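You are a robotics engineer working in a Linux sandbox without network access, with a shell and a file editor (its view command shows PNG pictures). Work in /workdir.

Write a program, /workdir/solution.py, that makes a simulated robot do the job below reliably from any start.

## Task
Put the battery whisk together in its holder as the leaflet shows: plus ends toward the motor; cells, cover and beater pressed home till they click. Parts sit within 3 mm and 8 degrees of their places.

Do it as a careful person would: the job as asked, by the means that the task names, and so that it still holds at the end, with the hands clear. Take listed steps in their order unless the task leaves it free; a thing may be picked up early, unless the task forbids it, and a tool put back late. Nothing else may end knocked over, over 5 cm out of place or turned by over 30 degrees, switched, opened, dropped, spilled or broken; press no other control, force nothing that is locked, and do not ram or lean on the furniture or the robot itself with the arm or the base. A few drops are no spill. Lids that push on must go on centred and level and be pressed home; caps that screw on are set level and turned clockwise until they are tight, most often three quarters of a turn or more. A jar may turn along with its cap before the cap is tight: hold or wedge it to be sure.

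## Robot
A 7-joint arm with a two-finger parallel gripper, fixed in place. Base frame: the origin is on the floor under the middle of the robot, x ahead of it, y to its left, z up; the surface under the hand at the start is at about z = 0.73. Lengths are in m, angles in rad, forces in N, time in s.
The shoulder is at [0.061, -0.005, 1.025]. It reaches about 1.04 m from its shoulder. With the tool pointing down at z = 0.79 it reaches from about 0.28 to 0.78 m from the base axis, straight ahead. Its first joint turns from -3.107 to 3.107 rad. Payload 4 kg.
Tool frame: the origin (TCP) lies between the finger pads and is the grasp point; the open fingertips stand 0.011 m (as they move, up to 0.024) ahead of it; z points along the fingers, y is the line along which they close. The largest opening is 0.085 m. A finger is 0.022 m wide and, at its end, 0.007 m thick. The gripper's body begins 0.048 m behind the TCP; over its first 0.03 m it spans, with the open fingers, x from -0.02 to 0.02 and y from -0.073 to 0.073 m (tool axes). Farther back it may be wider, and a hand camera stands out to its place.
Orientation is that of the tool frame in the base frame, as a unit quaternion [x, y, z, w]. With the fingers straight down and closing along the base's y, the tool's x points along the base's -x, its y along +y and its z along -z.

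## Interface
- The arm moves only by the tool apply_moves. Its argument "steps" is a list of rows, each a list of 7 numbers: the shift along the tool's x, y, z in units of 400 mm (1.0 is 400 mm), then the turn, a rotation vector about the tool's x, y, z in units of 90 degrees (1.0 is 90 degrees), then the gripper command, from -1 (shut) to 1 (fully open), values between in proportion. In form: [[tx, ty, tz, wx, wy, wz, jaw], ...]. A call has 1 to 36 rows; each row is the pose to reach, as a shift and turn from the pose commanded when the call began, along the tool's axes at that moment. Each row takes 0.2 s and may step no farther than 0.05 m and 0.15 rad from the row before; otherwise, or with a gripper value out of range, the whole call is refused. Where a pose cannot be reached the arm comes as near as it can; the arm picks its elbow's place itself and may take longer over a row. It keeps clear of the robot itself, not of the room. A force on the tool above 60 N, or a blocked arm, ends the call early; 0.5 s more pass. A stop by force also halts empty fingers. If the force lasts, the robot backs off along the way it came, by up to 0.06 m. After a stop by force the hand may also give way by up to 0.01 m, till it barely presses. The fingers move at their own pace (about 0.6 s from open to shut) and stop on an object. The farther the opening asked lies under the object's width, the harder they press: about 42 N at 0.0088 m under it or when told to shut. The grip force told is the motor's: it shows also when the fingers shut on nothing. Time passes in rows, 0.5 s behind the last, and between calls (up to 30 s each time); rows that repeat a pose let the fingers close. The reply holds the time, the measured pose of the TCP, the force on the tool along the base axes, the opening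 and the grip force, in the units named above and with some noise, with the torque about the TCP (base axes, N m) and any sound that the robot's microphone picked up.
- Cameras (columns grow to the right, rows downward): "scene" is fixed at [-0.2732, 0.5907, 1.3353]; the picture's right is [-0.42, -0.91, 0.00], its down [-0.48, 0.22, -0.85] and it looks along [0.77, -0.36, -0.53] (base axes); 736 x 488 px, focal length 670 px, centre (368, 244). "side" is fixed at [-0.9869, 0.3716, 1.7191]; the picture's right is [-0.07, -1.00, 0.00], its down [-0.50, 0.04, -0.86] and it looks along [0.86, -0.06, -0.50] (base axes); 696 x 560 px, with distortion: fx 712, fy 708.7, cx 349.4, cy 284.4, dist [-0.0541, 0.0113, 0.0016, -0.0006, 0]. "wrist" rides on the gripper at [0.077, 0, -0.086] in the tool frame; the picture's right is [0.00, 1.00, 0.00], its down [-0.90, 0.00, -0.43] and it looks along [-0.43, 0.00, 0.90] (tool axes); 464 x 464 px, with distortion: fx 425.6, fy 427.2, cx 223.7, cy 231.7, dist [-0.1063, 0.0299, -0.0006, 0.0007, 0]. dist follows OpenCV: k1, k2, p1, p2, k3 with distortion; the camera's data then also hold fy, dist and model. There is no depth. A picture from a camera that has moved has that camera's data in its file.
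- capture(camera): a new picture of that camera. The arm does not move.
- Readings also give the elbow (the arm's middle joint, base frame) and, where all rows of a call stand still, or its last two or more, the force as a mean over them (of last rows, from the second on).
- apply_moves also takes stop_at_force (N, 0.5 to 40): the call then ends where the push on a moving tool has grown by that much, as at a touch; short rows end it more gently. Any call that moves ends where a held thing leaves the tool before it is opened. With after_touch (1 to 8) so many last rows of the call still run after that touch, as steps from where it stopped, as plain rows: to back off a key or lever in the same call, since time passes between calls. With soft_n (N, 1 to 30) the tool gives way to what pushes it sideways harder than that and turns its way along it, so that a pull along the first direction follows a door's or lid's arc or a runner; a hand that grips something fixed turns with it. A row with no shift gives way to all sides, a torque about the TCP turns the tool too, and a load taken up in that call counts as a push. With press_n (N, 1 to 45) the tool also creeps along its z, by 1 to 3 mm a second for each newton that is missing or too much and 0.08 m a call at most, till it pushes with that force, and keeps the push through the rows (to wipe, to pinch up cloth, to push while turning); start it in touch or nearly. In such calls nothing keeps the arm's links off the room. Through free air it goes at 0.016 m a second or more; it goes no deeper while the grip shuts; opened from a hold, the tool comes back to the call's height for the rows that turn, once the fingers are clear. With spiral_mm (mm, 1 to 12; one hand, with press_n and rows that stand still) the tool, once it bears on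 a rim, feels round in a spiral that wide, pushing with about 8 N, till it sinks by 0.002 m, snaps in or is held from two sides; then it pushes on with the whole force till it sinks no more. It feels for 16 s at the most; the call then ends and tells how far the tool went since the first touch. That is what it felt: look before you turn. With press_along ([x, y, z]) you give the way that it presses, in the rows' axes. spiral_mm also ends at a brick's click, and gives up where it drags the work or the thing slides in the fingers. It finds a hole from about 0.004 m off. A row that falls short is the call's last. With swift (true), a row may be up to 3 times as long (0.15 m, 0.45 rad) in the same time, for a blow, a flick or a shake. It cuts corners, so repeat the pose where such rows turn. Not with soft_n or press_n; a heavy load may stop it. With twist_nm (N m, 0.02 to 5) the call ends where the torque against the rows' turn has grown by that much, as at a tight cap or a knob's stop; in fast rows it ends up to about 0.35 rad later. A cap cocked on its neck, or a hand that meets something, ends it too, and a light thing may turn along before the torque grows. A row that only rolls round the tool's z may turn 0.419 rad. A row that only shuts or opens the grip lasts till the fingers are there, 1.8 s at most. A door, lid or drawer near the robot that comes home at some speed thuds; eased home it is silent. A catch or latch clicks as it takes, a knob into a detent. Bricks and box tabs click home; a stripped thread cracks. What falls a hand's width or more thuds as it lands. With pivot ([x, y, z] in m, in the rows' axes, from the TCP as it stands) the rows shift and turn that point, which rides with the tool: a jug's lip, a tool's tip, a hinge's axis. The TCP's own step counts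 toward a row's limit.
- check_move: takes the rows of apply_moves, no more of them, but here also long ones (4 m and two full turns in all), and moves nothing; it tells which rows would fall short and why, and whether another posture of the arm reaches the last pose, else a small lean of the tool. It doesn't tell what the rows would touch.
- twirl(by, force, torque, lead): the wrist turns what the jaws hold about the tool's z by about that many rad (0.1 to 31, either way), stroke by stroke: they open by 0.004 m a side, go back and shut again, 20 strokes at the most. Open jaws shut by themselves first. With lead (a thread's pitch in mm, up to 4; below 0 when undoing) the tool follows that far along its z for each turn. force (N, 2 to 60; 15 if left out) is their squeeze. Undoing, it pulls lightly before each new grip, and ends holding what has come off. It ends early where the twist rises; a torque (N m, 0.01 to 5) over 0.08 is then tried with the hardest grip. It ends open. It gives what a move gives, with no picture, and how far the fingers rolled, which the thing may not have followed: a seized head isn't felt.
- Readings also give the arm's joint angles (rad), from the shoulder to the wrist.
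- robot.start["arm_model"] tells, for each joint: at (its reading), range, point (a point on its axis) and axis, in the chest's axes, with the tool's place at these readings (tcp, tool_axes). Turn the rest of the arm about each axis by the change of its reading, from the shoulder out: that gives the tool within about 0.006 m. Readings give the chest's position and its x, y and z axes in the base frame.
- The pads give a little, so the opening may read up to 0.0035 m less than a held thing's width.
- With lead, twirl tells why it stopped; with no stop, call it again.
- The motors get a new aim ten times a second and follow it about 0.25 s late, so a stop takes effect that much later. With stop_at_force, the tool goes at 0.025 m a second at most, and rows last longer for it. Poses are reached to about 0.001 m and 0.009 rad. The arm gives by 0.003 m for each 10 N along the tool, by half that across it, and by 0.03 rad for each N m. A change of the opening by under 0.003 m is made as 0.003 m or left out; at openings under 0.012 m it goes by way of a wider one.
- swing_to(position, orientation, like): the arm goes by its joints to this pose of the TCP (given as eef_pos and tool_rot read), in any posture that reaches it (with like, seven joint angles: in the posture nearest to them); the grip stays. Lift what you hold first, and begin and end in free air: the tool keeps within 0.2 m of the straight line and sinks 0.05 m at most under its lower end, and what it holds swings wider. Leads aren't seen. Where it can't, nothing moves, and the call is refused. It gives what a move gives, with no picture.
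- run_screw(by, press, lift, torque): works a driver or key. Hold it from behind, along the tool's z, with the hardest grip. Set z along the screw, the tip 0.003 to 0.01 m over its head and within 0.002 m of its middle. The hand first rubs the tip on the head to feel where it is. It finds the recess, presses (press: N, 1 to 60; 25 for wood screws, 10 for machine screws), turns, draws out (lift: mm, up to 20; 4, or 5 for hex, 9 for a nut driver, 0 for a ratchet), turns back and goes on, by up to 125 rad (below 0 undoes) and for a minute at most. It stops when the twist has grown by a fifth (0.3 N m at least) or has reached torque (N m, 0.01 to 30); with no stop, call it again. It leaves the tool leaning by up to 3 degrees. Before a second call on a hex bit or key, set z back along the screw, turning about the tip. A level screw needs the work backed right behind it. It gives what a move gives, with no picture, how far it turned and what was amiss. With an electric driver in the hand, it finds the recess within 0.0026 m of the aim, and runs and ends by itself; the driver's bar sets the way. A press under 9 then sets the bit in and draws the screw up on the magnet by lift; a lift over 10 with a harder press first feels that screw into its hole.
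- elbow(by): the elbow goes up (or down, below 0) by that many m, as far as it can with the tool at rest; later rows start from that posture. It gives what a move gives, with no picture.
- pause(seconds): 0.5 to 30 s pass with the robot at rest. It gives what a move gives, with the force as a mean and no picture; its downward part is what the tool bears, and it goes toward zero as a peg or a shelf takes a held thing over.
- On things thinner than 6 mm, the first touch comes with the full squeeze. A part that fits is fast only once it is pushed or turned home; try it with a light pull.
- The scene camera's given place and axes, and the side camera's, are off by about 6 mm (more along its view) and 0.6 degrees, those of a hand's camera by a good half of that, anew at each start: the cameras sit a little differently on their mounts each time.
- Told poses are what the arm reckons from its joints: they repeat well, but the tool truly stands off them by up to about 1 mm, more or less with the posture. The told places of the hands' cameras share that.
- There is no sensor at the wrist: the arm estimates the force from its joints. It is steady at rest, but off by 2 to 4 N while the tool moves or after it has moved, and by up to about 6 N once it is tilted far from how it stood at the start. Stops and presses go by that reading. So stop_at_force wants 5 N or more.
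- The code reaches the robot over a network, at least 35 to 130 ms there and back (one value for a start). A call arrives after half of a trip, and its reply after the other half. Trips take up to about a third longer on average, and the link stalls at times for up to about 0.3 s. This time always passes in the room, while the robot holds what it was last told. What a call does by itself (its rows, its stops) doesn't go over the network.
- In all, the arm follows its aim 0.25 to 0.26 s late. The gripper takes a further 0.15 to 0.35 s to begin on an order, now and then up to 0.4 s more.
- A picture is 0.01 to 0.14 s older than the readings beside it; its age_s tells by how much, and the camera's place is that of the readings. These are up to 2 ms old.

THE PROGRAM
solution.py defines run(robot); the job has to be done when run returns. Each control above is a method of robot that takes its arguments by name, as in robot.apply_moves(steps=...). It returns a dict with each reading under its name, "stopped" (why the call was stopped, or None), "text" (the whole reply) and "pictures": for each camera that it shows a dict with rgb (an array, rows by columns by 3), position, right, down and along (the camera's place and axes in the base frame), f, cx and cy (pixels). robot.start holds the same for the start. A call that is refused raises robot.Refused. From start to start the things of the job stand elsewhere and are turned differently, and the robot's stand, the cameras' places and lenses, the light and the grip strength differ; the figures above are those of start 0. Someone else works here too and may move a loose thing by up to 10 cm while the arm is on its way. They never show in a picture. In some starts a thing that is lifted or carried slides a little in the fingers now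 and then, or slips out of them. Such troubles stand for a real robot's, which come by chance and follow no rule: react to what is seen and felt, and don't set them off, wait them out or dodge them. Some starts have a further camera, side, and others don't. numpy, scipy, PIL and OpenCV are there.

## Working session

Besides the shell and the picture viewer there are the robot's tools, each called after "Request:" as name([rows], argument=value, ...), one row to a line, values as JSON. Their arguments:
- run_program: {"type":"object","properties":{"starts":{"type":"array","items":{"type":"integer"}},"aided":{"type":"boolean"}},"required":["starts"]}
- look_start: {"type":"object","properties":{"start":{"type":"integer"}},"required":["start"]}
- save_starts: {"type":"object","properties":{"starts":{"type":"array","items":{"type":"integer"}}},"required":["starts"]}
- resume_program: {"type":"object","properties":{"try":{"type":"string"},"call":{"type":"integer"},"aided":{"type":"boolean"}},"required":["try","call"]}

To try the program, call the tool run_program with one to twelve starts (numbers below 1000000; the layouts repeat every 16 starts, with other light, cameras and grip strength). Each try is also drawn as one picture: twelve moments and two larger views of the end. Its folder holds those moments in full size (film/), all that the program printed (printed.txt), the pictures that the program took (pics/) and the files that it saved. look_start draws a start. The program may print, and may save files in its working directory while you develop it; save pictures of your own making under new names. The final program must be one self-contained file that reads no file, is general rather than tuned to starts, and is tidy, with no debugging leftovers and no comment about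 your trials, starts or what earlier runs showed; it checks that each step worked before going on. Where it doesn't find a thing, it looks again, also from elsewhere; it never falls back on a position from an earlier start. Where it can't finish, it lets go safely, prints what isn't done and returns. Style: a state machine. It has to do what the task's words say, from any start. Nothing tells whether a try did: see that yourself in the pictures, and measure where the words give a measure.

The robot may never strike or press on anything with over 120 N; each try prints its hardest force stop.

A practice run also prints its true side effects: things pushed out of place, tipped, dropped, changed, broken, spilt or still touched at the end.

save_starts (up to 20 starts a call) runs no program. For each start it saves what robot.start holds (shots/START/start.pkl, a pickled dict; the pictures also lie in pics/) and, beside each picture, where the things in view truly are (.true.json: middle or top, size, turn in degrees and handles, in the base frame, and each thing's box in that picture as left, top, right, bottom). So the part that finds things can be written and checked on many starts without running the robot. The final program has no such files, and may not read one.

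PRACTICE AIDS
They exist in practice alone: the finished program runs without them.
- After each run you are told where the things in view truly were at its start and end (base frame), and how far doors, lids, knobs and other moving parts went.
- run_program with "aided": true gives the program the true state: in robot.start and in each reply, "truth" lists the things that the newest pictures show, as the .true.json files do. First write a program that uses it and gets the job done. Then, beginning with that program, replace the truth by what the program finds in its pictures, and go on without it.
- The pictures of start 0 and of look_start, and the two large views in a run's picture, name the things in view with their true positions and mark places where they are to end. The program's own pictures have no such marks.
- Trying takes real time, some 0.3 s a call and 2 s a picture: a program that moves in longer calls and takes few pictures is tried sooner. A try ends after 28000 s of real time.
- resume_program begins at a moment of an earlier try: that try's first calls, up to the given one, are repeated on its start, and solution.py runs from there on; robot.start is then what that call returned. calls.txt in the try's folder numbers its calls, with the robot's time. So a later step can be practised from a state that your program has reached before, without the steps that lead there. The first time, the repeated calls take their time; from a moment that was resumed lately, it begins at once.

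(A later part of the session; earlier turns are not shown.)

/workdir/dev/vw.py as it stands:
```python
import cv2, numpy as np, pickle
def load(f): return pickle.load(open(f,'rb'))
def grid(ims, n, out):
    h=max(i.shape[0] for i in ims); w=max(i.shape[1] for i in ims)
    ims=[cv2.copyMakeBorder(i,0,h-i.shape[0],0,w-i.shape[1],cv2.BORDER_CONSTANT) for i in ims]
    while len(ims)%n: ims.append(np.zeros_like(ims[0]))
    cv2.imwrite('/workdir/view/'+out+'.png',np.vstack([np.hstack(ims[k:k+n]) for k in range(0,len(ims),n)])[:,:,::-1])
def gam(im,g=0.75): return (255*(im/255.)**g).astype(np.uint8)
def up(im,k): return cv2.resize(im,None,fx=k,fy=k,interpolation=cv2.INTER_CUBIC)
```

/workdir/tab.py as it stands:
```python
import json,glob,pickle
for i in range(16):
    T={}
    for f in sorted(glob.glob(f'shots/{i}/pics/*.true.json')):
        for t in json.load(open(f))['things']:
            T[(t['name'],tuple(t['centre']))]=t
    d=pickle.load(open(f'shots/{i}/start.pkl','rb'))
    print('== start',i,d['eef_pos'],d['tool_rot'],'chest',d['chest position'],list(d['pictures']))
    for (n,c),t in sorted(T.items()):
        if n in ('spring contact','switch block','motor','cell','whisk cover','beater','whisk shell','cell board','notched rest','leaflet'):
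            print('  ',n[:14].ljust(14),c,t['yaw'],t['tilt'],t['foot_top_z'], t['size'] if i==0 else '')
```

```bash
cd /workdir && cat src/c1_view.py src/c2_paint.py src/c3_calib.py
```

```text
# ------------------------------------------------------------------- pictures

def camera_pose(picture):
    u, _, v = np.linalg.svd(np.column_stack([picture['right'], picture['down'], picture['along']]))
    return pose(picture['position'], u @ v)


def sample(image, pixels, smooth=cv2.INTER_LINEAR):
    """The image's values at the pixels; zero outside it."""
    flat = np.nan_to_num(pixels).reshape(-1, 2).astype(np.float32)
    block = np.zeros((len(flat) // 1024 + 1, 1024, 2), np.float32)
    block.reshape(-1, 2)[:len(flat)] = flat
    values = cv2.remap(image, block, None, smooth).reshape(-1, *image.shape[2:])
    return values[:len(flat)].reshape(pixels.shape[:-1] + image.shape[2:])


def square(size):
    return np.ones((size, size), np.uint8)


class View:
    """A picture, freed of its lens's distortion, with its camera's pose."""

    def __init__(self, picture, mount=CAMERA_MOUNT, gap=None):
        self.focal = np.array([picture['f'], picture.get('fy', picture['f'])])
        self.centre = np.array([picture['cx'], picture['cy']])
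        self.size = np.array(picture['rgb'].shape[1::-1])
        lens = np.array([[self.focal[0], 0, self.centre[0]], [0, self.focal[1], self.centre[1]], [0, 0, 1]])
        maps = cv2.initUndistortRectifyMap(lens, np.array(picture.get('dist', [0] * 5), float), None, lens,
                                           tuple(self.size), cv2.CV_32FC1)
        self.rgb = cv2.remap(picture['rgb'], *maps, cv2.INTER_CUBIC, borderMode=cv2.BORDER_REPLICATE)
        self.tool = camera_pose(picture) @ inverse(CAMERA_MOUNT)
        self.camera, self.gap = self.tool @ mount, gap

    @property
    def eye(self):
        return self.camera[:3, 3]

    def opponents(self):
        return self.rgb @ np.array([[1 / 3, 1, 0.5], [1 / 3, -1, 0.5], [1 / 3, 0, -1]], np.float32)

    def likeness(self):
        return paint_likeness(self.rgb)

    def project(self, points):
        """Pixels and nearness (one over the depth)."""
        local = (points - self.eye) @ self.camera[:3, :3]
        near = 1 / np.maximum(local[..., 2], 1e-3)
        return local[..., :2] * near[..., None] * self.focal + self.centre, near

    def shows(self, pixels, border=0):
        return ((pixels >= border) & (pixels <= self.size - 1 - border)).all(-1)

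    def render(self, items):
        """Nearness and paint of each pixel, for (shape, pose) pairs; bare wood elsewhere."""
        near = np.zeros(self.size[::-1], np.float32)
        paint = np.zeros(self.size[::-1], np.uint8)
        for shape, at in items:
            local = inverse(self.camera) @ at
            for solid in shape.solids:
                corners = self.project(carry(at, solid.corners))[0]
                low = np.maximum(np.floor(corners.min(0)), 0).astype(int)
                high = np.minimum(np.ceil(corners.max(0)) + 1, self.size).astype(int)
                if (high <= low).any():
                    continue
                normals = solid.planes[:, :3] @ local[:3, :3].T
                outside = solid.planes[:, 3] - normals @ local[:3, 3]
                a, b, c = (-normals / (outside[:, None] + 1e-9)).T.astype(np.float32)[..., None, None]
                x, y = (np.float32((np.arange(low[k], high[k]) - self.centre[k]) / self.focal[k]) for k in (0, 1))
                planes = a * x + (b * y[:, None] + c)
                enter, leave = planes[outside > 0].min(0, initial=1e3), planes[outside <= 0].max(0, initial=0)
                window = np.s_[low[1]:high[1], low[0]:high[0]]
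                hit = (enter > leave) & (enter > near[window])
                near[window][hit], paint[window][hit] = enter[hit], PAINTS.index(solid.paint)
        return near, paint

    def fingers(self):
        return [] if self.gap is None else [(finger_shape(round(self.gap, 4)), self.tool)]

    def edges(self, shape, at, reach, blocked=None):
        """Finds the picture's edges near the shape's: their points, pixels, normals and weights."""
        index = shape.outline(carry(inverse(at), self.eye))
        points = carry(at, shape.points[index])
        pixels, near = self.project(points)
        keep = self.shows(pixels, reach + 4)
        if blocked is not None:
            keep &= sample(blocked, pixels, cv2.INTER_NEAREST) < near * 1.01
        index, points, pixels = index[keep], points[keep], pixels[keep]
        along = (self.project(points + shape.tangents[index] @ at[:3, :3].T * MM)[0] - pixels)
        length = np.linalg.norm(along, axis=1) * shape.lengths[index] / MM
        along = unit(along)
        normals = along[:, ::-1] * [-1, 1]
        steps = np.arange(-reach - 3, reach + 3.01, 0.5)
        lines = pixels[:, None] + steps[:, None] * normals[:, None]
        profile = sum(sample(self.opponents, lines + k * along[:, None], cv2.INTER_CUBIC) for k in (-1.5, 0, 1.5)) / 3
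        slope = 2 * np.linalg.norm(gaussian_filter1d(profile, 1.4, axis=1, order=1), axis=-1)
        before, middle, after = slope[:, :-2], slope[:, 1:-1], slope[:, 2:]
        peaks = (middle > before) & (middle >= after) & (np.abs(steps[1:-1]) <= reach)
        merit = peaks * np.sqrt(middle) * np.exp(-(steps[1:-1] / reach) ** 2)
        pick = np.arange(len(index)), merit.argmax(1)
        a, b, c = before[pick], middle[pick], after[pick]
        offsets = steps[1:-1][pick[1]] + np.clip(0.25 * (a - c) / np.minimum(a - 2 * b + c, -1e-6), -0.5, 0.5)
        strength = (merit[pick] > 0) * np.clip((b - 1.5) / 6, 0, 1)
        return Edges(shape.points[index], pixels + offsets[:, None] * normals, normals, strength,
                     np.minimum(length / 4, 1))


Edges = namedtuple('Edges', 'points pixels normals strength share')


def misfit(view, edges, at):
    """How far the shape's edges lie from the picture's, in pixels."""
    return ((view.project(carry(at, edges.points))[0] - edges.pixels) * edges.normals).sum(1)


def solve(misses, weights, spread, start, soft):
    """The step that makes misses(step) small, outliers aside; start + step is held near zero by spread."""
    step = np.zeros(len(spread))
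    base = misses(step)
    slopes = np.column_stack([(misses(nudge) - base) / 1e-5 for nudge in np.eye(len(spread)) * 1e-5])
    for _ in range(8):
        weighted = slopes.T * weights / (1 + ((base + slopes @ step) / soft) ** 2)
        step = -np.linalg.solve(weighted @ slopes + np.diag(spread ** -2.0), weighted @ base + start / spread ** 2)
    return step


def fit_edges(shape, at, sights, spread, reaches=(4, 3, 2, 1.5), axes=np.eye(3)):
    """Refines a pose on (view, blocked) pairs. spread is its leeway along and about the given axes."""
    frame, moved = np.kron(np.eye(2), axes), np.zeros(6)
    for reach in reaches:
        found = [(view, view.edges(shape, at, reach, blocked)) for view, blocked in sights]
        step = solve(lambda s: np.concatenate([misfit(v, e, nudged(at, frame @ s)) for v, e in found]),
                     np.concatenate([e.strength * e.share for _, e in found]), np.array(spread), moved, reach / 4)
        at, moved = nudged(at, frame @ step), moved + step
    return at


def blocker(view, items):
    """For each pixel, the nearness of the things that might hide an edge there."""
    return cv2.dilate(view.render(items)[0], square(5))
PAINTS=['wood','red','grey','brass','white','hand','steel','black','blue','brown','paper','wire']


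# ---------------------------------------------------------------- calibration

def rough_mount(views):
    """The camera's place on the hand, from where the finger pads show in the mean of the pictures."""
    view = views[0]
    pads = pad_shape(view.gap)
    index = pads.outline(CAMERA_MOUNT[:3, 3])
    mean = cv2.GaussianBlur(np.mean([np.log(v.rgb.mean(2) + 20) for v in views], 0), (0, 0), 1.5)
    slope = np.dstack(np.gradient(mean)[::-1]).astype(np.float32)
    points, tangents = carry(inverse(CAMERA_MOUNT), pads.points[index]), pads.tangents[index] @ CAMERA_MOUNT[:3, :3]
    along = unit(tangents[:, :2] * points[:, 2:] - points[:, :2] * tangents[:, 2:])
    steps = np.arange(-12, 12.1, 0.6) * MM
    shifts = np.stack(np.meshgrid(steps, steps, steps[::3]), -1).reshape(-1, 3)
    seen = points - shifts[:, None]
    across = (sample(slope, seen[..., :2] / seen[..., 2:] * view.focal + view.centre) * along[:, ::-1] * [-1, 1]).sum(2)
    return CAMERA_MOUNT @ pose(shifts[np.sqrt(np.abs(across)).sum(1).argmax()])


def calibrate(views, holder, mount):
    """Fits the holder's pose and the camera's mount together; also tells how well the edges then agree."""
    def use(at):
        for view in views:
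            view.camera = view.tool @ at

    def misses(step):
        use(nudged(mount, step[6:]))
        return np.concatenate([m for v, (shell, pads) in zip(views, found)
                               for m in (misfit(v, shell, nudged(holder, step[:6])), misfit(v, pads, v.tool))])

    spread, moved = np.array([10 * MM] * 3 + [0.02, 0.02, 0.1] + [10 * MM] * 3 + [0.01] * 3), np.zeros(12)
    for reach in (6, 5, 4, 3, 2, 1.5, 1.5):
        use(mount)
        found = [(v.edges(HOLDER, holder, reach, blocker(v, v.fingers())), v.edges(pad_shape(v.gap), v.tool, reach))
                 for v in views]
        weights = np.concatenate([k * e.strength * e.share for pair in found for k, e in zip((1, 2), pair)])
        step = solve(misses, weights, spread, moved, reach / 4)
        agreement = weights @ (np.abs(misses(step)) < 0.7) / sum(e.share.sum() for pair in found for e in pair)
        holder, mount, moved = nudged(holder, step[:6]), nudged(mount, step[6:]), moved + step
    use(mount)
    return holder, mount, agreement
```

```bash
cd /workdir && cat src/d_arm.py; cat dev/lib.py; cat dev/truth.py; cat dev/e7.py
```

```text
# ------------------------------------------------------------------- the arm

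class Arm:
    """Moves the tool by absolute poses and keeps the last readings."""

    def __init__(self, robot):
        self.robot = robot
        model = robot.start['arm_model']
        points = np.array(model['point'])
        self.shoulder = np.array(robot.start['chest position']) + points[1] @ np.array(robot.start['chest axes'])
        self.upper, self.fore, self.hand = (np.linalg.norm(a - b) for a, b in (
            (points[3], points[1]), (points[5], points[3]), (np.array(model['tcp']), points[5])))
        self.reply = robot.start
        self.offset = np.zeros(3)
        self.aim = self.tool
        self.opening = FULL_GAP
        self.sounds = []

    @property
    def tool(self):
        return pose(self.reply['eef_pos'] + self.offset, Rotation.from_quat(self.reply['tool_rot']).as_matrix())

    @property
    def gap(self):
        return self.reply['finger_gap']

    @property
    def force(self):
        return np.array(self.reply['ft_force'])

    def look(self):
        """A picture from the wrist. Its camera's place also ties the readings to the pictures' frame."""
        picture = self.robot.capture(camera='wrist')['pictures']['wrist']
        change = (camera_pose(picture) @ inverse(CAMERA_MOUNT))[:3, 3] - self.tool[:3, 3]
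        self.offset, self.aim = self.offset + change, shifted(self.aim, change)
        return picture

    def wrist(self, tool):
        return tool[:3, 3] - self.hand * tool[:3, 2] - self.shoulder

    def strain(self, tool):
        """Zero where the arm stands at ease, one at the end of its reach or of its wrist's bend."""
        wrist = self.wrist(tool)
        far, longest = np.linalg.norm(wrist), self.upper + self.fore
        if not 0.28 < far < longest:
            return 9.0
        dip = math.acos((self.fore ** 2 + far ** 2 - self.upper ** 2) / (2 * self.fore * far))
        forearm = turn(np.cross(EZ, bearing(heading(wrist))) * dip) @ wrist / far
        bend = math.acos(forearm @ tool[:3, 2])
        return max(0.0, (far - longest + 0.06) / 0.05, (0.38 - far) / 0.08, (bend - 1.6) / 0.3, 0.6 - bend * 2)

    def roll(self, tool):
        """The last joint's angle, roughly, with the elbow upright."""
        return wrap(yaw_and_lean(tool[:3, :3])[0] - heading(self.wrist(tool)))

    def roll_now(self):
        joints, roll = self.reply['joint angles'], self.roll(self.aim)
        rough = joints[6] + joints[4] * math.cos(joints[5])
        return rough + wrap(roll - rough)

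    def route(self, start, goal, pace):
        """Poses on the straight way, turning the way round that the last joint allows."""
        (yaw0, lean0), (yaw1, lean1) = yaw_and_lean(start[:3, :3]), yaw_and_lean(goal[:3, :3])
        swing, now = wrap(yaw1 - yaw0), self.roll_now()
        sweep = wrap(heading(self.wrist(goal)) - heading(self.wrist(start)))
        end = now + wrap(self.roll(start) - now) + swing - sweep
        if abs(end) > math.pi + (0.2 if abs(swing) < 0.3 else 0):
            swing -= math.copysign(2 * math.pi, end)
        shift = goal[:3, 3] - start[:3, 3]
        count = max(1, math.ceil(np.linalg.norm(shift) / pace),
                    math.ceil((abs(swing) + np.linalg.norm(lean1 - lean0)) / 0.14))
        return [pose(start[:3, 3] + shift * k, pointing_down(yaw0 + swing * k, lean0 + (lean1 - lean0) * k))
                for k in np.arange(1, count + 1) / count]

    def follow(self, poses, **options):
        """Runs through the poses; tells whether the last one was reached."""
        for first in range(0, len(poses), 36):
            part, back = poses[first:first + 36], inverse(self.aim)
            rows = [[*((back @ p)[:3, 3] / 0.4), *(turn_vector((back @ p)[:3, :3]) / (math.pi / 2)),
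                     2 * self.opening / FULL_GAP - 1] for p in part]
            self.reply = self.robot.apply_moves(steps=np.round(rows, 7).tolist(), **options)
            self.sounds += [self.reply['heard']] if 'heard' in self.reply else []
            if self.reply['stopped'] or 'out of reach' in self.reply['text']:
                self.aim = self.tool
                return False
            self.aim = part[-1]
        return True

    def go(self, *goals, pace=45 * MM, **options):
        poses = [self.aim]
        for goal in goals:
            poses += self.route(poses[-1], goal, pace)
        return self.follow(poses[1:] + poses[-1:], **options)

    def rise(self, height, pace=20 * MM):
        return self.go(shifted(self.aim, height * EZ), pace=pace)

    def set_gap(self, opening):
        self.opening = float(np.clip(opening, 0, FULL_GAP))
        return self.follow([self.aim] * 3)

    def lift_elbow(self):
        self.reply = self.robot.elbow(by=0.3)
        self.aim = self.tool
import glob,time
for f in sorted(glob.glob('/workdir/src/*.py')): exec(compile(open(f).read(),f,'exec'))
from vw import *
np.set_printoptions(precision=2, suppress=True, linewidth=170)
def overlay(v,items,size=110,k=3,centre=None,text=''):
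    c=v.project(centre if centre is not None else items[0][1][:3,3])[0]; x0,y0=np.clip((c-size/2).astype(int),0,v.size-size)
    im=up(gam(v.rgb[y0:y0+size,x0:x0+size]),k).copy()
    for sh,T in items:
        i=sh.outline(carry(inverse(T),v.eye))
        for p in v.project(carry(T,sh.points[i]))[0]:
            q=((p-[x0,y0]+0.5)*k-0.5)
            if np.abs(q).max()<3000: cv2.circle(im,(int(q[0]*16),int(q[1]*16)),11,(0,255,0),-1,cv2.LINE_AA,4)
    cv2.putText(im,text,(3,13),0,0.45,(255,255,0))
    return im
from lib import *
def all_truth(d):
    T={}
    for t in d['start']['truth']+[t for s in d['shots'] for t in s['truth']]:
        if not any(k[0]==t['name'] and np.linalg.norm(np.subtract(k[1],t['centre']))<0.005 for k in T): T[(t['name'],tuple(t['centre']))]=t
    return list(T.values())
def truth_items(d):
    out=[]; TT=all_truth(d)
    for t in TT:
        c=np.array(t['centre']); y=t['yaw']*DEG; n=t['name']; R=turn(EZ*y)
        if n=='spring contact' and t['tilt']<5: out.append((n,CONTACT,pose(c-0.0025*bearing(y),R)))
        if n=='switch block' and t['tilt']<5: out.append((n,SWITCH,pose(c-0.005*EZ,R)))
        if n=='motor': out.append((n,MOTOR,pose(c+0.0095*bearing(y)-0.0005*EZ,turn(EZ*(y+math.pi)))))
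        if n=='cell' and c[2]<0.738: out.append((n,CELL,pose(c,R)))
        if n=='whisk cover': out.append((n,COVER,pose(c,R)))
        if n=='cell board': out.append((n,BOARD,pose([*c[:2],0.73],R)))
        if n=='notched rest':
            T=pose([*c[:2],0.73],R); out.append((n,REST,T)); out.append(('beater',BEATER,T@pose([-0.026,0,0.022])))
        if n=='leaflet': out.append((n,LEAFLET,pose([*c[:2],0.73],R)@pose([0,-0.0965,0])))
    return out

import pickle
def view_pose(arm, target, yaw, distance, lean=np.zeros(3)):
    out = unit((target - arm.shoulder) * [1, 1, 0])
    for extra in np.arange(0, 50, 5) * DEG:
        R = pointing_down(yaw, lean + np.cross(out, EZ) * extra)
        ray = R @ CAMERA_MOUNT[:3, :3] @ unit(np.array([0, -0.12, 1]))
        T = pose(target - ray * distance - R @ CAMERA_MOUNT[:3, 3], R)
        if arm.strain(T) < 0.65: break
    return T
def run(robot):
    a = Arm(robot); shots = []; seen = {}
    def note(truth):
        for t in truth: seen[(t['name'], tuple(t['centre']))] = t
    def snap(tag):
        o = robot.capture(camera='wrist'); note(o['truth'])
        shots.append(dict(tag=tag, pic=o['pictures']['wrist'], truth=o['truth'], gap=a.gap, p=a.reply['eef_pos'], j=a.reply['joint angles']))
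    def to(T, level=0.0):
        z = max(level, T[2, 3], a.aim[2, 3])
        ok = a.go(shifted(a.aim, EZ * (z - a.aim[2, 3])), shifted(T, EZ * (z - T[2, 3])), T)
        if not ok: print('short', a.reply['text'][:300]); a.lift_elbow(); print(a.go(T))
        print(round(a.strain(T), 2), round(a.roll(T), 2), a.reply['joint angles'])
    note(robot.start['truth'])
    g = lambda n: [t for k, t in seen.items() if k[0] == n]
    if not g('whisk shell'):
        c = np.mean([t['centre'] for t in seen.values() if t['name'] in ('motor', 'whisk cover', 'cell')], 0)
        to(view_pose(a, c, heading(c), 0.4)); snap('find')
    sh = g('whisk shell')[0]; H = pose([*sh['centre'][:2], 0.756], turn(EZ * sh['yaw'] * DEG)); yaw = sh['yaw'] * DEG
    for u, v in ((-0.2, 0.02), (-0.2, -0.17), (0.05, -0.17), (0.3, -0.17), (0.3, 0.02), (0.05, 0.02)):
        t = carry(H, [u, v, -FLOOR]); y = yaw + math.pi / 2
        to(view_pose(a, t, y, 0.36, np.cross(bearing(y), EZ) * 22 * DEG)); snap('survey')
    a.set_gap(0.05)
    out = heading(H[:3, 3] - a.shoulder)
    for dy, d in ((-95, 0.2), (-30, 0.17), (30, 0.2), (95, 0.17)):
        to(view_pose(a, H[:3, 3], out + dy * DEG, d)); snap('holder')
    a.set_gap(FULL_GAP)
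    for name in ('spring contact', 'switch block', 'motor', 'cell', 'whisk cover', 'beater'):
        for t in g(name)[:2 if name == 'cell' else 1]:
            c = np.array(t['centre']); out = heading(c - a.shoulder)
            if name == 'beater': c = c - 0.03 * bearing(yaw)
            first = 1 if a.roll_now() > 0 else -1
            for dy in (first * 60, -first * 60):
                to(view_pose(a, c, out + dy * DEG, 0.24 if name in ('whisk cover', 'beater') else 0.19), 0.82); snap(name)
    pickle.dump(dict(shots=shots, start={k: v for k, v in robot.start.items()}), open('data.pkl', 'wb'))
    a.rise(0.05)
```

```bash
cd /workdir && cat dev/u3.py dev/u1.py dev/vw.py dev/sheet.py; ./py tab.py | head -150
```

```text
from truth import *
cal=pickle.load(open('/workdir/dev/cal.pkl','rb'))
S={}; ims=[]
def feat(rgb):
    x=np.log(cv2.GaussianBlur(rgb.astype(np.float32),(0,0),0.8)+10)
    return x@np.array([[1/3,1,0.5],[1/3,-1,0.5],[1/3,0,-1]],np.float32)
for run,(H,M) in cal.items():
    d=load(run+'/data.pkl'); V=[(s['tag'],View(s['pic'],M,s['gap'])) for s in d['shots']]
    items=[]
    for n,sh,T in truth_items(d):
        vs=[v for tag,v in V if tag==n and np.abs(v.project(T[:3,3])[0]-[224,190]).max()<70] or [v for tag,v in V if tag=='survey']
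        T=fit_edges(sh,T,[(v,blocker(v,v.fingers()+[(HOLDER,H)])) for v in vs],[3*MM,3*MM,0.5*MM,0.003,0.003,0.2],(8,6,4,3,2,1.5)); items.append((sh,T))
        if sh in (MOTOR,CONTACT): ims.append(overlay(vs[0],[(sh,T)],110,2))
    W=[]
    for tag,v in V:
        near,paint=v.render(items+[(HOLDER,H)]+v.fingers()); F=feat(v.rgb)
        yy,xx=np.mgrid[:464,:464]; ray=np.dstack([(xx-v.centre[0])/v.focal[0],(yy-v.centre[1])/v.focal[1],xx*0+1])@v.camera[:3,:3].T
        P=carry(inverse(H),v.eye+ray*((0.73-v.eye[2])/ray[...,2:])); table=(P[...,0]>-0.2)&(P[...,0]<0.3)&(P[...,1]>-0.15)&(P[...,1]<0.14)
        wood=(cv2.erode((paint==0).astype(np.uint8),square(9))>0)&table
        if wood.sum()<3000: continue
        ref=np.median(F[wood],0); ref[0]=np.percentile(F[wood][:,0],70); W.append(ref)
        for k,p in enumerate(PAINTS):
            m=wood if k==0 else cv2.erode((paint==k).astype(np.uint8),square(3 if p!='wire' else 1))>0
            x=F[m]-ref
            if len(x): S.setdefault(p,[]).append(x[np.random.choice(len(x),min(len(x),400),replace=False)])
    print(run[-2:],np.mean(W,0),np.std(W,0))
pickle.dump(S,open('/workdir/dev/cols.pkl','wb'))
grid(ims,8,'o2')
P=[]
for p in PAINTS:
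    x=np.vstack(S[p]); row=[]
    for (i,j,ri,rj) in ((2,0,(-1.6,1.2),(-2.2,0.8)),(2,1,(-1.6,1.2),(-0.9,1.5))):
        h=np.histogram2d(x[:,j],x[:,i],bins=(150,140),range=(rj,ri))[0][::-1]; h=np.log1p(h); im=cv2.applyColorMap((255*h/h.max()).astype(np.uint8),cv2.COLORMAP_INFERNO)[:,:,::-1].copy()
        im=cv2.resize(im,(280,300),interpolation=0)
        for t in np.arange(-2,1.6,0.5):
            X=int((t-ri[0])/(ri[1]-ri[0])*280); Y=int(300-(t-rj[0])/(rj[1]-rj[0])*300); col=(0,160,0) if t==0 else (60,60,60)
            im[:,X:X+1]=np.maximum(im[:,X:X+1],col) if 0<=X<280 else 0
            if 0<=Y<300: im[Y]=np.maximum(im[Y],col)
        cv2.putText(im,p+(' L' if j==0 else ' r-g'),(3,13),0,0.5,(255,255,255)); P.append(im)
    print(p,len(x),np.percentile(x,[5,50,95],axis=0).T.round(2).tolist())
grid(P,6,'o')
from lib import *
ims=[]; out={}
for run in sorted(glob.glob('/workdir/runs/009_*')):
    d=load(run+'/data.pkl'); t0=time.time()
    V=[View(s['pic'],gap=s['gap']) for s in d['shots'] if s['tag']=='holder']
    sh=[t for s in d['shots'] for t in s['truth'] if t['name']=='whisk shell'][0]
    H0=pose([*sh['centre'][:2],0.756],turn(EZ*sh['yaw']*DEG))
    M0=rough_mount(V)
    H,M,q=calibrate(V,H0,M0); out[run]=(H,M)
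    print(run[-2:],apart(H,H0)*1000,apart(M0,CAMERA_MOUNT)[:3]*1000,apart(M,CAMERA_MOUNT)*1000,round(q,2),round(time.time()-t0,1))
    v=V[1]; ims.append(overlay(v,[(HOLDER,H),(pad_shape(v.gap),v.tool)],464,1))
grid(ims,4,'o'); pickle.dump(out,open('/workdir/dev/cal.pkl','wb'))
import cv2, numpy as np, pickle
def load(f): return pickle.load(open(f,'rb'))
def grid(ims, n, out):
    h=max(i.shape[0] for i in ims); w=max(i.shape[1] for i in ims)
    ims=[cv2.copyMakeBorder(i,0,h-i.shape[0],0,w-i.shape[1],cv2.BORDER_CONSTANT) for i in ims]
    while len(ims)%n: ims.append(np.zeros_like(ims[0]))
    cv2.imwrite('/workdir/view/'+out+'.png',np.vstack([np.hstack(ims[k:k+n]) for k in range(0,len(ims),n)])[:,:,::-1])
def gam(im,g=0.75): return (255*(im/255.)**g).astype(np.uint8)
def up(im,k): return cv2.resize(im,None,fx=k,fy=k,interpolation=cv2.INTER_CUBIC)
import sys
from vw import *
ims=[]
for spec in sys.argv[2:]:
    run,idx=spec.split(':'); d=load(f'/workdir/runs/{run}/data.pkl')
    for k in eval(f'[{idx}]'):
        s=d['shots'][k]; im=s['pic']['rgb'].copy(); cv2.putText(im,f"{run[4:]} {k} {s['tag']}",(5,15),0,0.5,(255,255,0)); ims.append(im)
grid(ims,int(sys.argv[1]),'o')
== start 0 [0.4877, 0.2399, 0.9901] [0.0, 1.0, 0.0, 0.0] chest [-0.0, 0.0001, 1.0249] ['scene', 'wrist', 'side']
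   beater         (0.619, 0.334, 0.752) -141.0 90 [0.741, 0.763] [0.023, 0.023, 0.112]
   cell           (0.379, 0.182, 0.737) -160.0 9 [0.729, 0.745] [0.05, 0.014, 0.014]
   cell           (0.422, 0.151, 0.737) 45.0 9 [0.729, 0.745] [0.05, 0.014, 0.014]
   cell board     (0.357, 0.319, 0.737) -47.0 0 [0.73, 0.744] [0.26, 0.06, 0.014]
   leaflet        (0.596, 0.582, 0.863) -43.0 0 [0.73, 0.995] [0.42, 0.193, 0.265]
   motor          (0.578, 0.219, 0.738) 147.0 90 [0.73, 0.745] [0.015, 0.02, 0.044]
   notched rest   (0.604, 0.346, 0.741) -38.0 0 [0.73, 0.753] [0.097, 0.03, 0.023]
   spring contact (0.456, 0.53, 0.738) -67.0 0 [0.73, 0.746] [0.008, 0.019, 0.016]
   switch block   (0.431, 0.32, 0.736) 158.0 90 [0.73, 0.742] [0.012, 0.02, 0.024]
   whisk cover    (0.389, 0.525, 0.738) 133.0 0 [0.73, 0.746] [0.162, 0.028, 0.016]
   whisk shell    (0.439, 0.374, 0.759) -45.0 0 [0.752, 0.766] [0.162, 0.028, 0.014]
== start 1 [0.1505, 0.4266, 1.0552] [0.001, 1.0, 0.0, -0.001] chest [0.0, -0.0001, 1.0248] ['scene', 'wrist', 'side']
   beater         (0.703, 0.435, 0.752) -134.0 90 [0.741, 0.763] 
   cell           (0.457, 0.565, 0.737) 66.0 63 [0.727, 0.746] 
   cell           (0.687, 0.113, 0.737) -5.0 9 [0.729, 0.745] 
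   motor          (0.594, 0.178, 0.738) 176.0 90 [0.73, 0.745] 
   spring contact (0.501, 0.28, 0.738) 76.0 0 [0.73, 0.746] 
   switch block   (0.672, 0.292, 0.742) 148.0 0 [0.73, 0.754] 
   whisk cover    (0.476, 0.48, 0.738) 131.0 0 [0.73, 0.746] 
== start 2 [0.2293, 0.3861, 1.0929] [0.0, 1.0, 0.0, 0.0] chest [-0.0001, -0.0, 1.0248] ['scene', 'wrist', 'side']
   beater         (0.616, 0.304, 0.752) -146.0 90 [0.741, 0.763] 
   cell           (0.502, 0.439, 0.737) -165.0 9 [0.729, 0.745] 
   cell           (0.561, 0.234, 0.737) -128.0 9 [0.729, 0.745] 
   cell board     (0.361, 0.29, 0.737) -45.0 0 [0.73, 0.744] 
   motor          (0.585, 0.129, 0.738) 129.0 90 [0.73, 0.745] 
   spring contact (0.181, 0.391, 0.738) 140.0 0 [0.73, 0.746] 
   switch block   (0.465, 0.15, 0.742) 172.0 0 [0.73, 0.754] 
   whisk cover    (0.343, 0.546, 0.738) -166.0 0 [0.73, 0.746] 
   whisk shell    (0.439, 0.374, 0.759) -45.0 0 [0.752, 0.766] 
== start 3 [0.4319, 0.203, 1.0365] [0.001, 1.0, 0.001, 0.0] chest [-0.0001, 0.0001, 1.0248] ['scene', 'wrist', 'side']
   beater         (0.692, 0.393, 0.752) -136.0 90 [0.741, 0.763] 
   cell           (0.409, 0.286, 0.737) -30.0 9 [0.729, 0.745] 
   cell           (0.677, 0.283, 0.737) 8.0 9 [0.729, 0.745] 
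   cell board     (0.502, 0.29, 0.737) -45.0 0 [0.73, 0.744] 
   motor          (0.59, 0.123, 0.738) 116.0 90 [0.73, 0.745] 
   notched rest   (0.676, 0.404, 0.741) -33.0 0 [0.73, 0.753] 
   spring contact (0.604, 0.449, 0.738) 61.0 0 [0.73, 0.746] 
   switch block   (0.586, 0.495, 0.742) -13.0 0 [0.73, 0.754] 
   whisk cover    (0.491, 0.545, 0.738) 30.0 0 [0.73, 0.746] 
   whisk shell    (0.581, 0.374, 0.759) -45.0 0 [0.752, 0.766] 
== start 4 [-0.1333, 0.3515, 1.0514] [0.001, 1.0, 0.0, 0.0] chest [0.0001, -0.0001, 1.0247] ['scene', 'wrist', 'side']
   beater         (0.269, 0.673, 0.752) -113.0 90 [0.741, 0.763] 
   cell           (0.047, 0.464, 0.743) -97.0 15 [0.73, 0.757] 
   cell           (0.235, 0.573, 0.737) 94.0 9 [0.729, 0.745] 
   cell board     (0.028, 0.428, 0.737) -5.0 0 [0.73, 0.744] 
   motor          (0.284, 0.518, 0.738) -131.0 90 [0.73, 0.745] 
   spring contact (0.045, 0.714, 0.738) 116.0 0 [0.73, 0.746] 
   switch block   (-0.048, 0.575, 0.742) 39.0 0 [0.73, 0.754] 
   whisk cover    (0.053, 0.651, 0.738) 160.0 0 [0.73, 0.746] 
   whisk shell    (0.096, 0.575, 0.759) 0.0 0 [0.752, 0.766] 
== start 5 [0.4777, 0.2593, 1.0058] [0.0, 1.0, 0.0, 0.0] chest [0.0, -0.0001, 1.0248] ['scene', 'wrist', 'side']
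   beater         (0.623, 0.302, 0.752) -150.0 90 [0.741, 0.763] 
   cell           (0.493, 0.237, 0.737) 134.0 9 [0.729, 0.745] 
   cell           (0.566, 0.212, 0.737) 76.0 9 [0.729, 0.745] 
   cell board     (0.361, 0.29, 0.737) -45.0 0 [0.73, 0.744] 
   leaflet        (0.657, 0.529, 0.863) -45.0 0 [0.73, 0.995] 
   motor          (0.502, 0.112, 0.738) 141.0 90 [0.73, 0.745] 
   notched rest   (0.61, 0.316, 0.741) -47.0 0 [0.73, 0.753] 
   spring contact (0.388, 0.331, 0.738) 166.0 0 [0.73, 0.746] 
   switch block   (0.349, 0.384, 0.742) 34.0 0 [0.73, 0.754] 
   whisk cover    (0.406, 0.577, 0.738) -51.0 0 [0.73, 0.746] 
   whisk shell    (0.439, 0.374, 0.759) -45.0 0 [0.752, 0.766] 
== start 6 [0.3169, 0.3633, 1.0489] [0.001, 1.0, 0.001, 0.0] chest [0.0001, -0.0001, 1.0249] ['scene', 'wrist', 'side']
   beater         (0.667, 0.389, 0.752) -155.0 90 [0.741, 0.763] 
   cell           (0.302, 0.428, 0.737) 74.0 81 [0.729, 0.745] 
   cell           (0.563, 0.245, 0.737) -37.0 9 [0.729, 0.745] 
   cell board     (0.403, 0.391, 0.737) -65.0 0 [0.73, 0.744] 
   motor          (0.632, 0.212, 0.738) 120.0 90 [0.73, 0.745] 
   spring contact (0.719, 0.155, 0.738) 140.0 0 [0.73, 0.746] 
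   switch block   (0.685, 0.285, 0.742) -87.0 0 [0.73, 0.754] 
   whisk cover    (0.494, 0.59, 0.738) 51.0 0 [0.73, 0.746] 
   whisk shell    (0.545, 0.409, 0.759) -45.0 0 [0.752, 0.766] 
== start 7 [0.4533, 0.2697, 0.9924] [0.0, 1.0, 0.001, 0.001] chest [0.0001, -0.0002, 1.0248] ['scene', 'wrist', 'side']
   beater         (0.627, 0.403, 0.752) -141.0 90 [0.741, 0.763] 
   cell           (0.479, 0.159, 0.737) 119.0 9 [0.729, 0.745] 
   cell           (0.489, 0.311, 0.737) -21.0 9 [0.729, 0.745] 
   cell board     (0.361, 0.361, 0.737) -45.0 0 [0.73, 0.744] 
   leaflet        (0.63, 0.6, 0.863) -45.0 0 [0.73, 0.995] 
   motor          (0.542, 0.258, 0.738) 172.0 90 [0.73, 0.745] 
   notched rest   (0.612, 0.415, 0.741) -38.0 0 [0.73, 0.753] 
   spring contact (0.564, 0.168, 0.738) 170.0 0 [0.73, 0.746] 
   switch block   (0.573, 0.352, 0.742) 68.0 0 [0.73, 0.754] 
   whisk cover    (0.46, 0.552, 0.738) -50.0 0 [0.73, 0.746] 
   whisk shell    (0.439, 0.445, 0.759) -45.0 0 [0.752, 0.766] 
== start 8 [0.3032, 0.3458, 1.0957] [0.0, 1.0, 0.0, 0.0] chest [0.0001, 0.0002, 1.0249] ['scene', 'wrist', 'side']
   beater         (0.657, 0.351, 0.752) -150.0 90 [0.741, 0.763] 
   cell           (0.439, 0.225, 0.741) 56.0 10 [0.73, 0.752] 
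   cell           (0.645, 0.22, 0.737) 72.0 9 [0.729, 0.745] 
   cell board     (0.458, 0.286, 0.737) -52.0 0 [0.73, 0.744] 
   motor          (0.591, 0.169, 0.738) 170.0 90 [0.73, 0.745] 
   spring contact (0.368, 0.26, 0.738) 92.0 0 [0.73, 0.746] 
   switch block   (0.626, 0.119, 0.742) -93.0 0 [0.73, 0.754] 
   whisk cover    (0.337, 0.453, 0.738) 52.0 0 [0.73, 0.746] 
   whisk shell    (0.51, 0.374, 0.759) -45.0 0 [0.752, 0.766] 
== start 9 [0.4869, 0.2415, 1.0276] [0.0, 1.0, 0.0, 0.0] chest [-0.0, -0.0, 1.0248] ['scene', 'wrist', 'side']
   beater         (0.547, 0.431, 0.752) -144.0 90 [0.741, 0.763] 
   cell           (0.203, 0.444, 0.737) -168.0 9 [0.729, 0.745] 
   cell           (0.284, 0.512, 0.737) 168.0 9 [0.729, 0.745] 
   cell board     (0.361, 0.29, 0.737) -45.0 0 [0.73, 0.744] 
   leaflet        (0.66, 0.522, 0.863) -44.0 0 [0.73, 0.995] 
   motor          (0.513, 0.141, 0.738) 128.0 90 [0.73, 0.745] 
   notched rest   (0.533, 0.444, 0.741) -41.0 0 [0.73, 0.753] 
   spring contact (0.411, 0.311, 0.738) 0.0 0 [0.73, 0.746] 
   switch block   (0.48, 0.413, 0.742) -9.0 0 [0.73, 0.754] 
   whisk cover    (0.418, 0.536, 0.738) 111.0 0 [0.73, 0.746] 
   whisk shell    (0.439, 0.374, 0.759) -45.0 0 [0.752, 0.766] 
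== start 10 [0.2065, 0.4112, 1.0887] [-0.001, 1.0, 0.0, -0.001] chest [0.0, -0.0001, 1.0245] ['scene', 'wrist', 'side']
   beater         (0.699, 0.33, 0.752) -154.0 90 [0.741, 0.763] 
   cell           (0.374, 0.306, 0.737) 157.0 9 [0.729, 0.745] 
   cell           (0.479, 0.4, 0.737) -174.0 117 [0.727, 0.746] 
   cell board     (0.452, 0.35, 0.737) -40.0 0 [0.73, 0.744] 
   motor          (0.707, 0.218, 0.738) 155.0 90 [0.73, 0.745] 
   spring contact (0.631, 0.314, 0.735) 117.0 131 [0.726, 0.743] 
   switch block   (0.336, 0.413, 0.75) -5.0 0 [0.738, 0.762] 
   whisk cover    (0.456, 0.599, 0.738) 74.0 0 [0.73, 0.746] 
== start 11 [0.0791, 0.4529, 1.0462] [0.0, 1.0, 0.0, 0.0] chest [0.0, 0.0001, 1.0248] ['scene', 'wrist', 'side']
   beater         (0.529, 0.349, 0.752) 170.0 90 [0.741, 0.763] 
   cell           (0.235, 0.413, 0.737) 7.0 9 [0.729, 0.745] 
   cell           (0.293, 0.489, 0.745) -23.0 9 [0.737, 0.753] 
   cell board     (0.31, 0.5, 0.737) -90.0 0 [0.73, 0.744] 
   motor          (0.415, 0.29, 0.738) 130.0 90 [0.73, 0.745] 
   spring contact (0.519, 0.493, 0.738) 178.0 0 [0.73, 0.746] 
   switch block   (0.366, 0.557, 0.742) 63.0 0 [0.73, 0.754] 
   whisk cover    (0.523, 0.665, 0.738) -107.0 0 [0.73, 0.746] 
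== start 12 [0.5437, 0.0021, 0.9927] [0.0, 1.0, 0.0, 0.0] chest [0.0002, 0.0, 1.0247] ['scene', 'wrist', 'side']
   beater         (0.703, 0.278, 0.752) -171.0 90 [0.741, 0.763] 
   cell           (0.308, 0.51, 0.737) -105.0 9 [0.729, 0.745] 
   cell           (0.365, 0.29, 0.737) -38.0 153 [0.727, 0.746] 
   motor          (0.572, 0.234, 0.738) 152.0 90 [0.73, 0.745] 
   notched rest   (0.696, 0.296, 0.741) -68.0 0 [0.73, 0.753] 
   spring contact (0.512, 0.185, 0.738) 35.0 0 [0.73, 0.746] 
   switch block   (0.518, 0.358, 0.742) -111.0 0 [0.73, 0.754] 
   whisk cover    (0.419, 0.576, 0.738) 21.0 0 [0.73, 0.746] 
== start 13 [0.1141, 0.3585, 1.0896] [0.0, 1.0, 0.0, 0.0] chest [-0.0, -0.0001, 1.0247] ['scene', 'wrist', 'side']
   beater         (0.588, 0.46, 0.752) -145.0 90 [0.741, 0.763] 
   cell           (0.345, 0.337, 0.737) -16.0 9 [0.729, 0.745] 
   cell           (0.641, 0.192, 0.737) 67.0 9 [0.729, 0.745] 
   motor          (0.606, 0.306, 0.738) 152.0 90 [0.73, 0.745] 
   spring contact (0.524, 0.525, 0.738) 147.0 0 [0.73, 0.746] 
   switch block   (0.472, 0.236, 0.742) -100.0 0 [0.73, 0.754] 
   whisk cover    (0.462, 0.597, 0.739) 57.0 2 [0.728, 0.75] 
== start 14 [0.5358, -0.0907, 1.0253] [0.0, 1.0, 0.0, 0.0] chest [0.0, -0.0, 1.0248] ['scene', 'wrist', 'side']
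   beater         (0.791, -0.358, 0.752) 176.0 90 [0.741, 0.763] 
   cell           (0.507, -0.185, 0.741) -11.0 11 [0.73, 0.753] 
   cell           (0.65, -0.002, 0.737) 113.0 9 [0.729, 0.745] 
   cell board     (0.557, -0.184, 0.737) -83.0 0 [0.73, 0.744] 
   motor          (0.638, -0.338, 0.738) 72.0 90 [0.73, 0.745] 
   spring contact (0.507, -0.352, 0.738) 37.0 0 [0.73, 0.746] 
   switch block   (0.563, 0.014, 0.742) -156.0 0 [0.73, 0.754] 
```

View /workdir/start0/pics/000_scene.png

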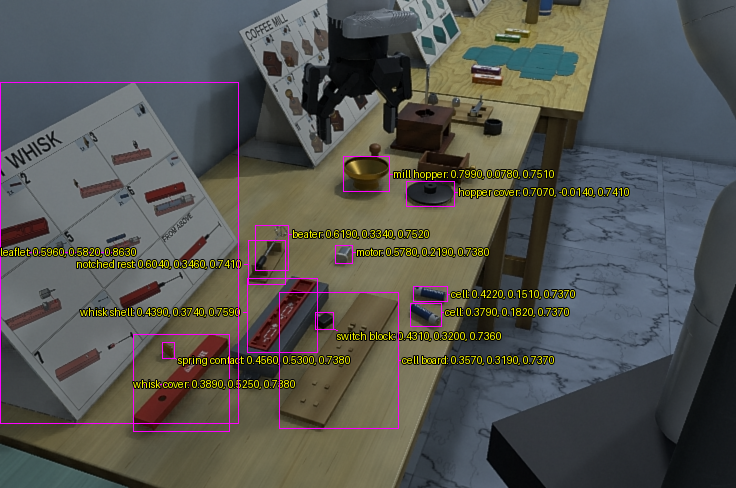

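View /workdir/view/o.png

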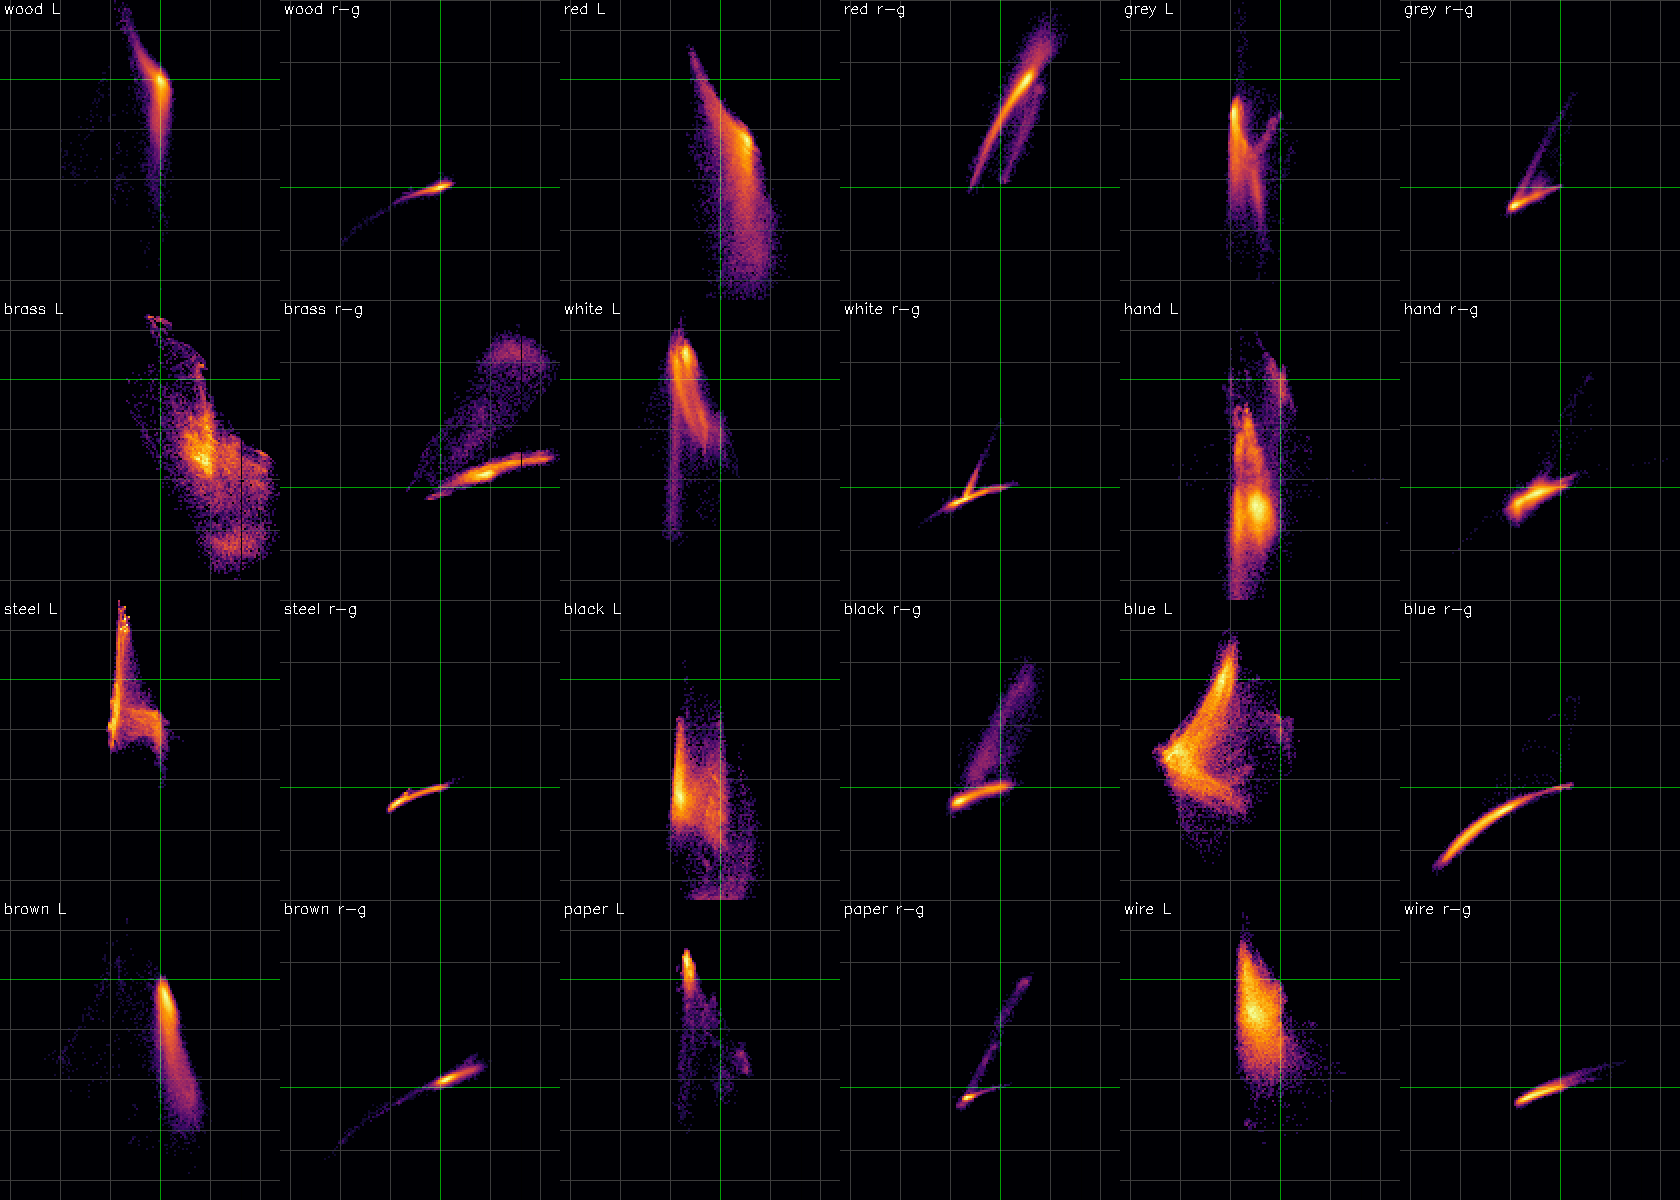

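```bash
cd /workdir && ./py dev/sheet.py 4 009_start16:0,1,2,3,4,5,10,11,12,13,14,16
```

```text
(no output)
```

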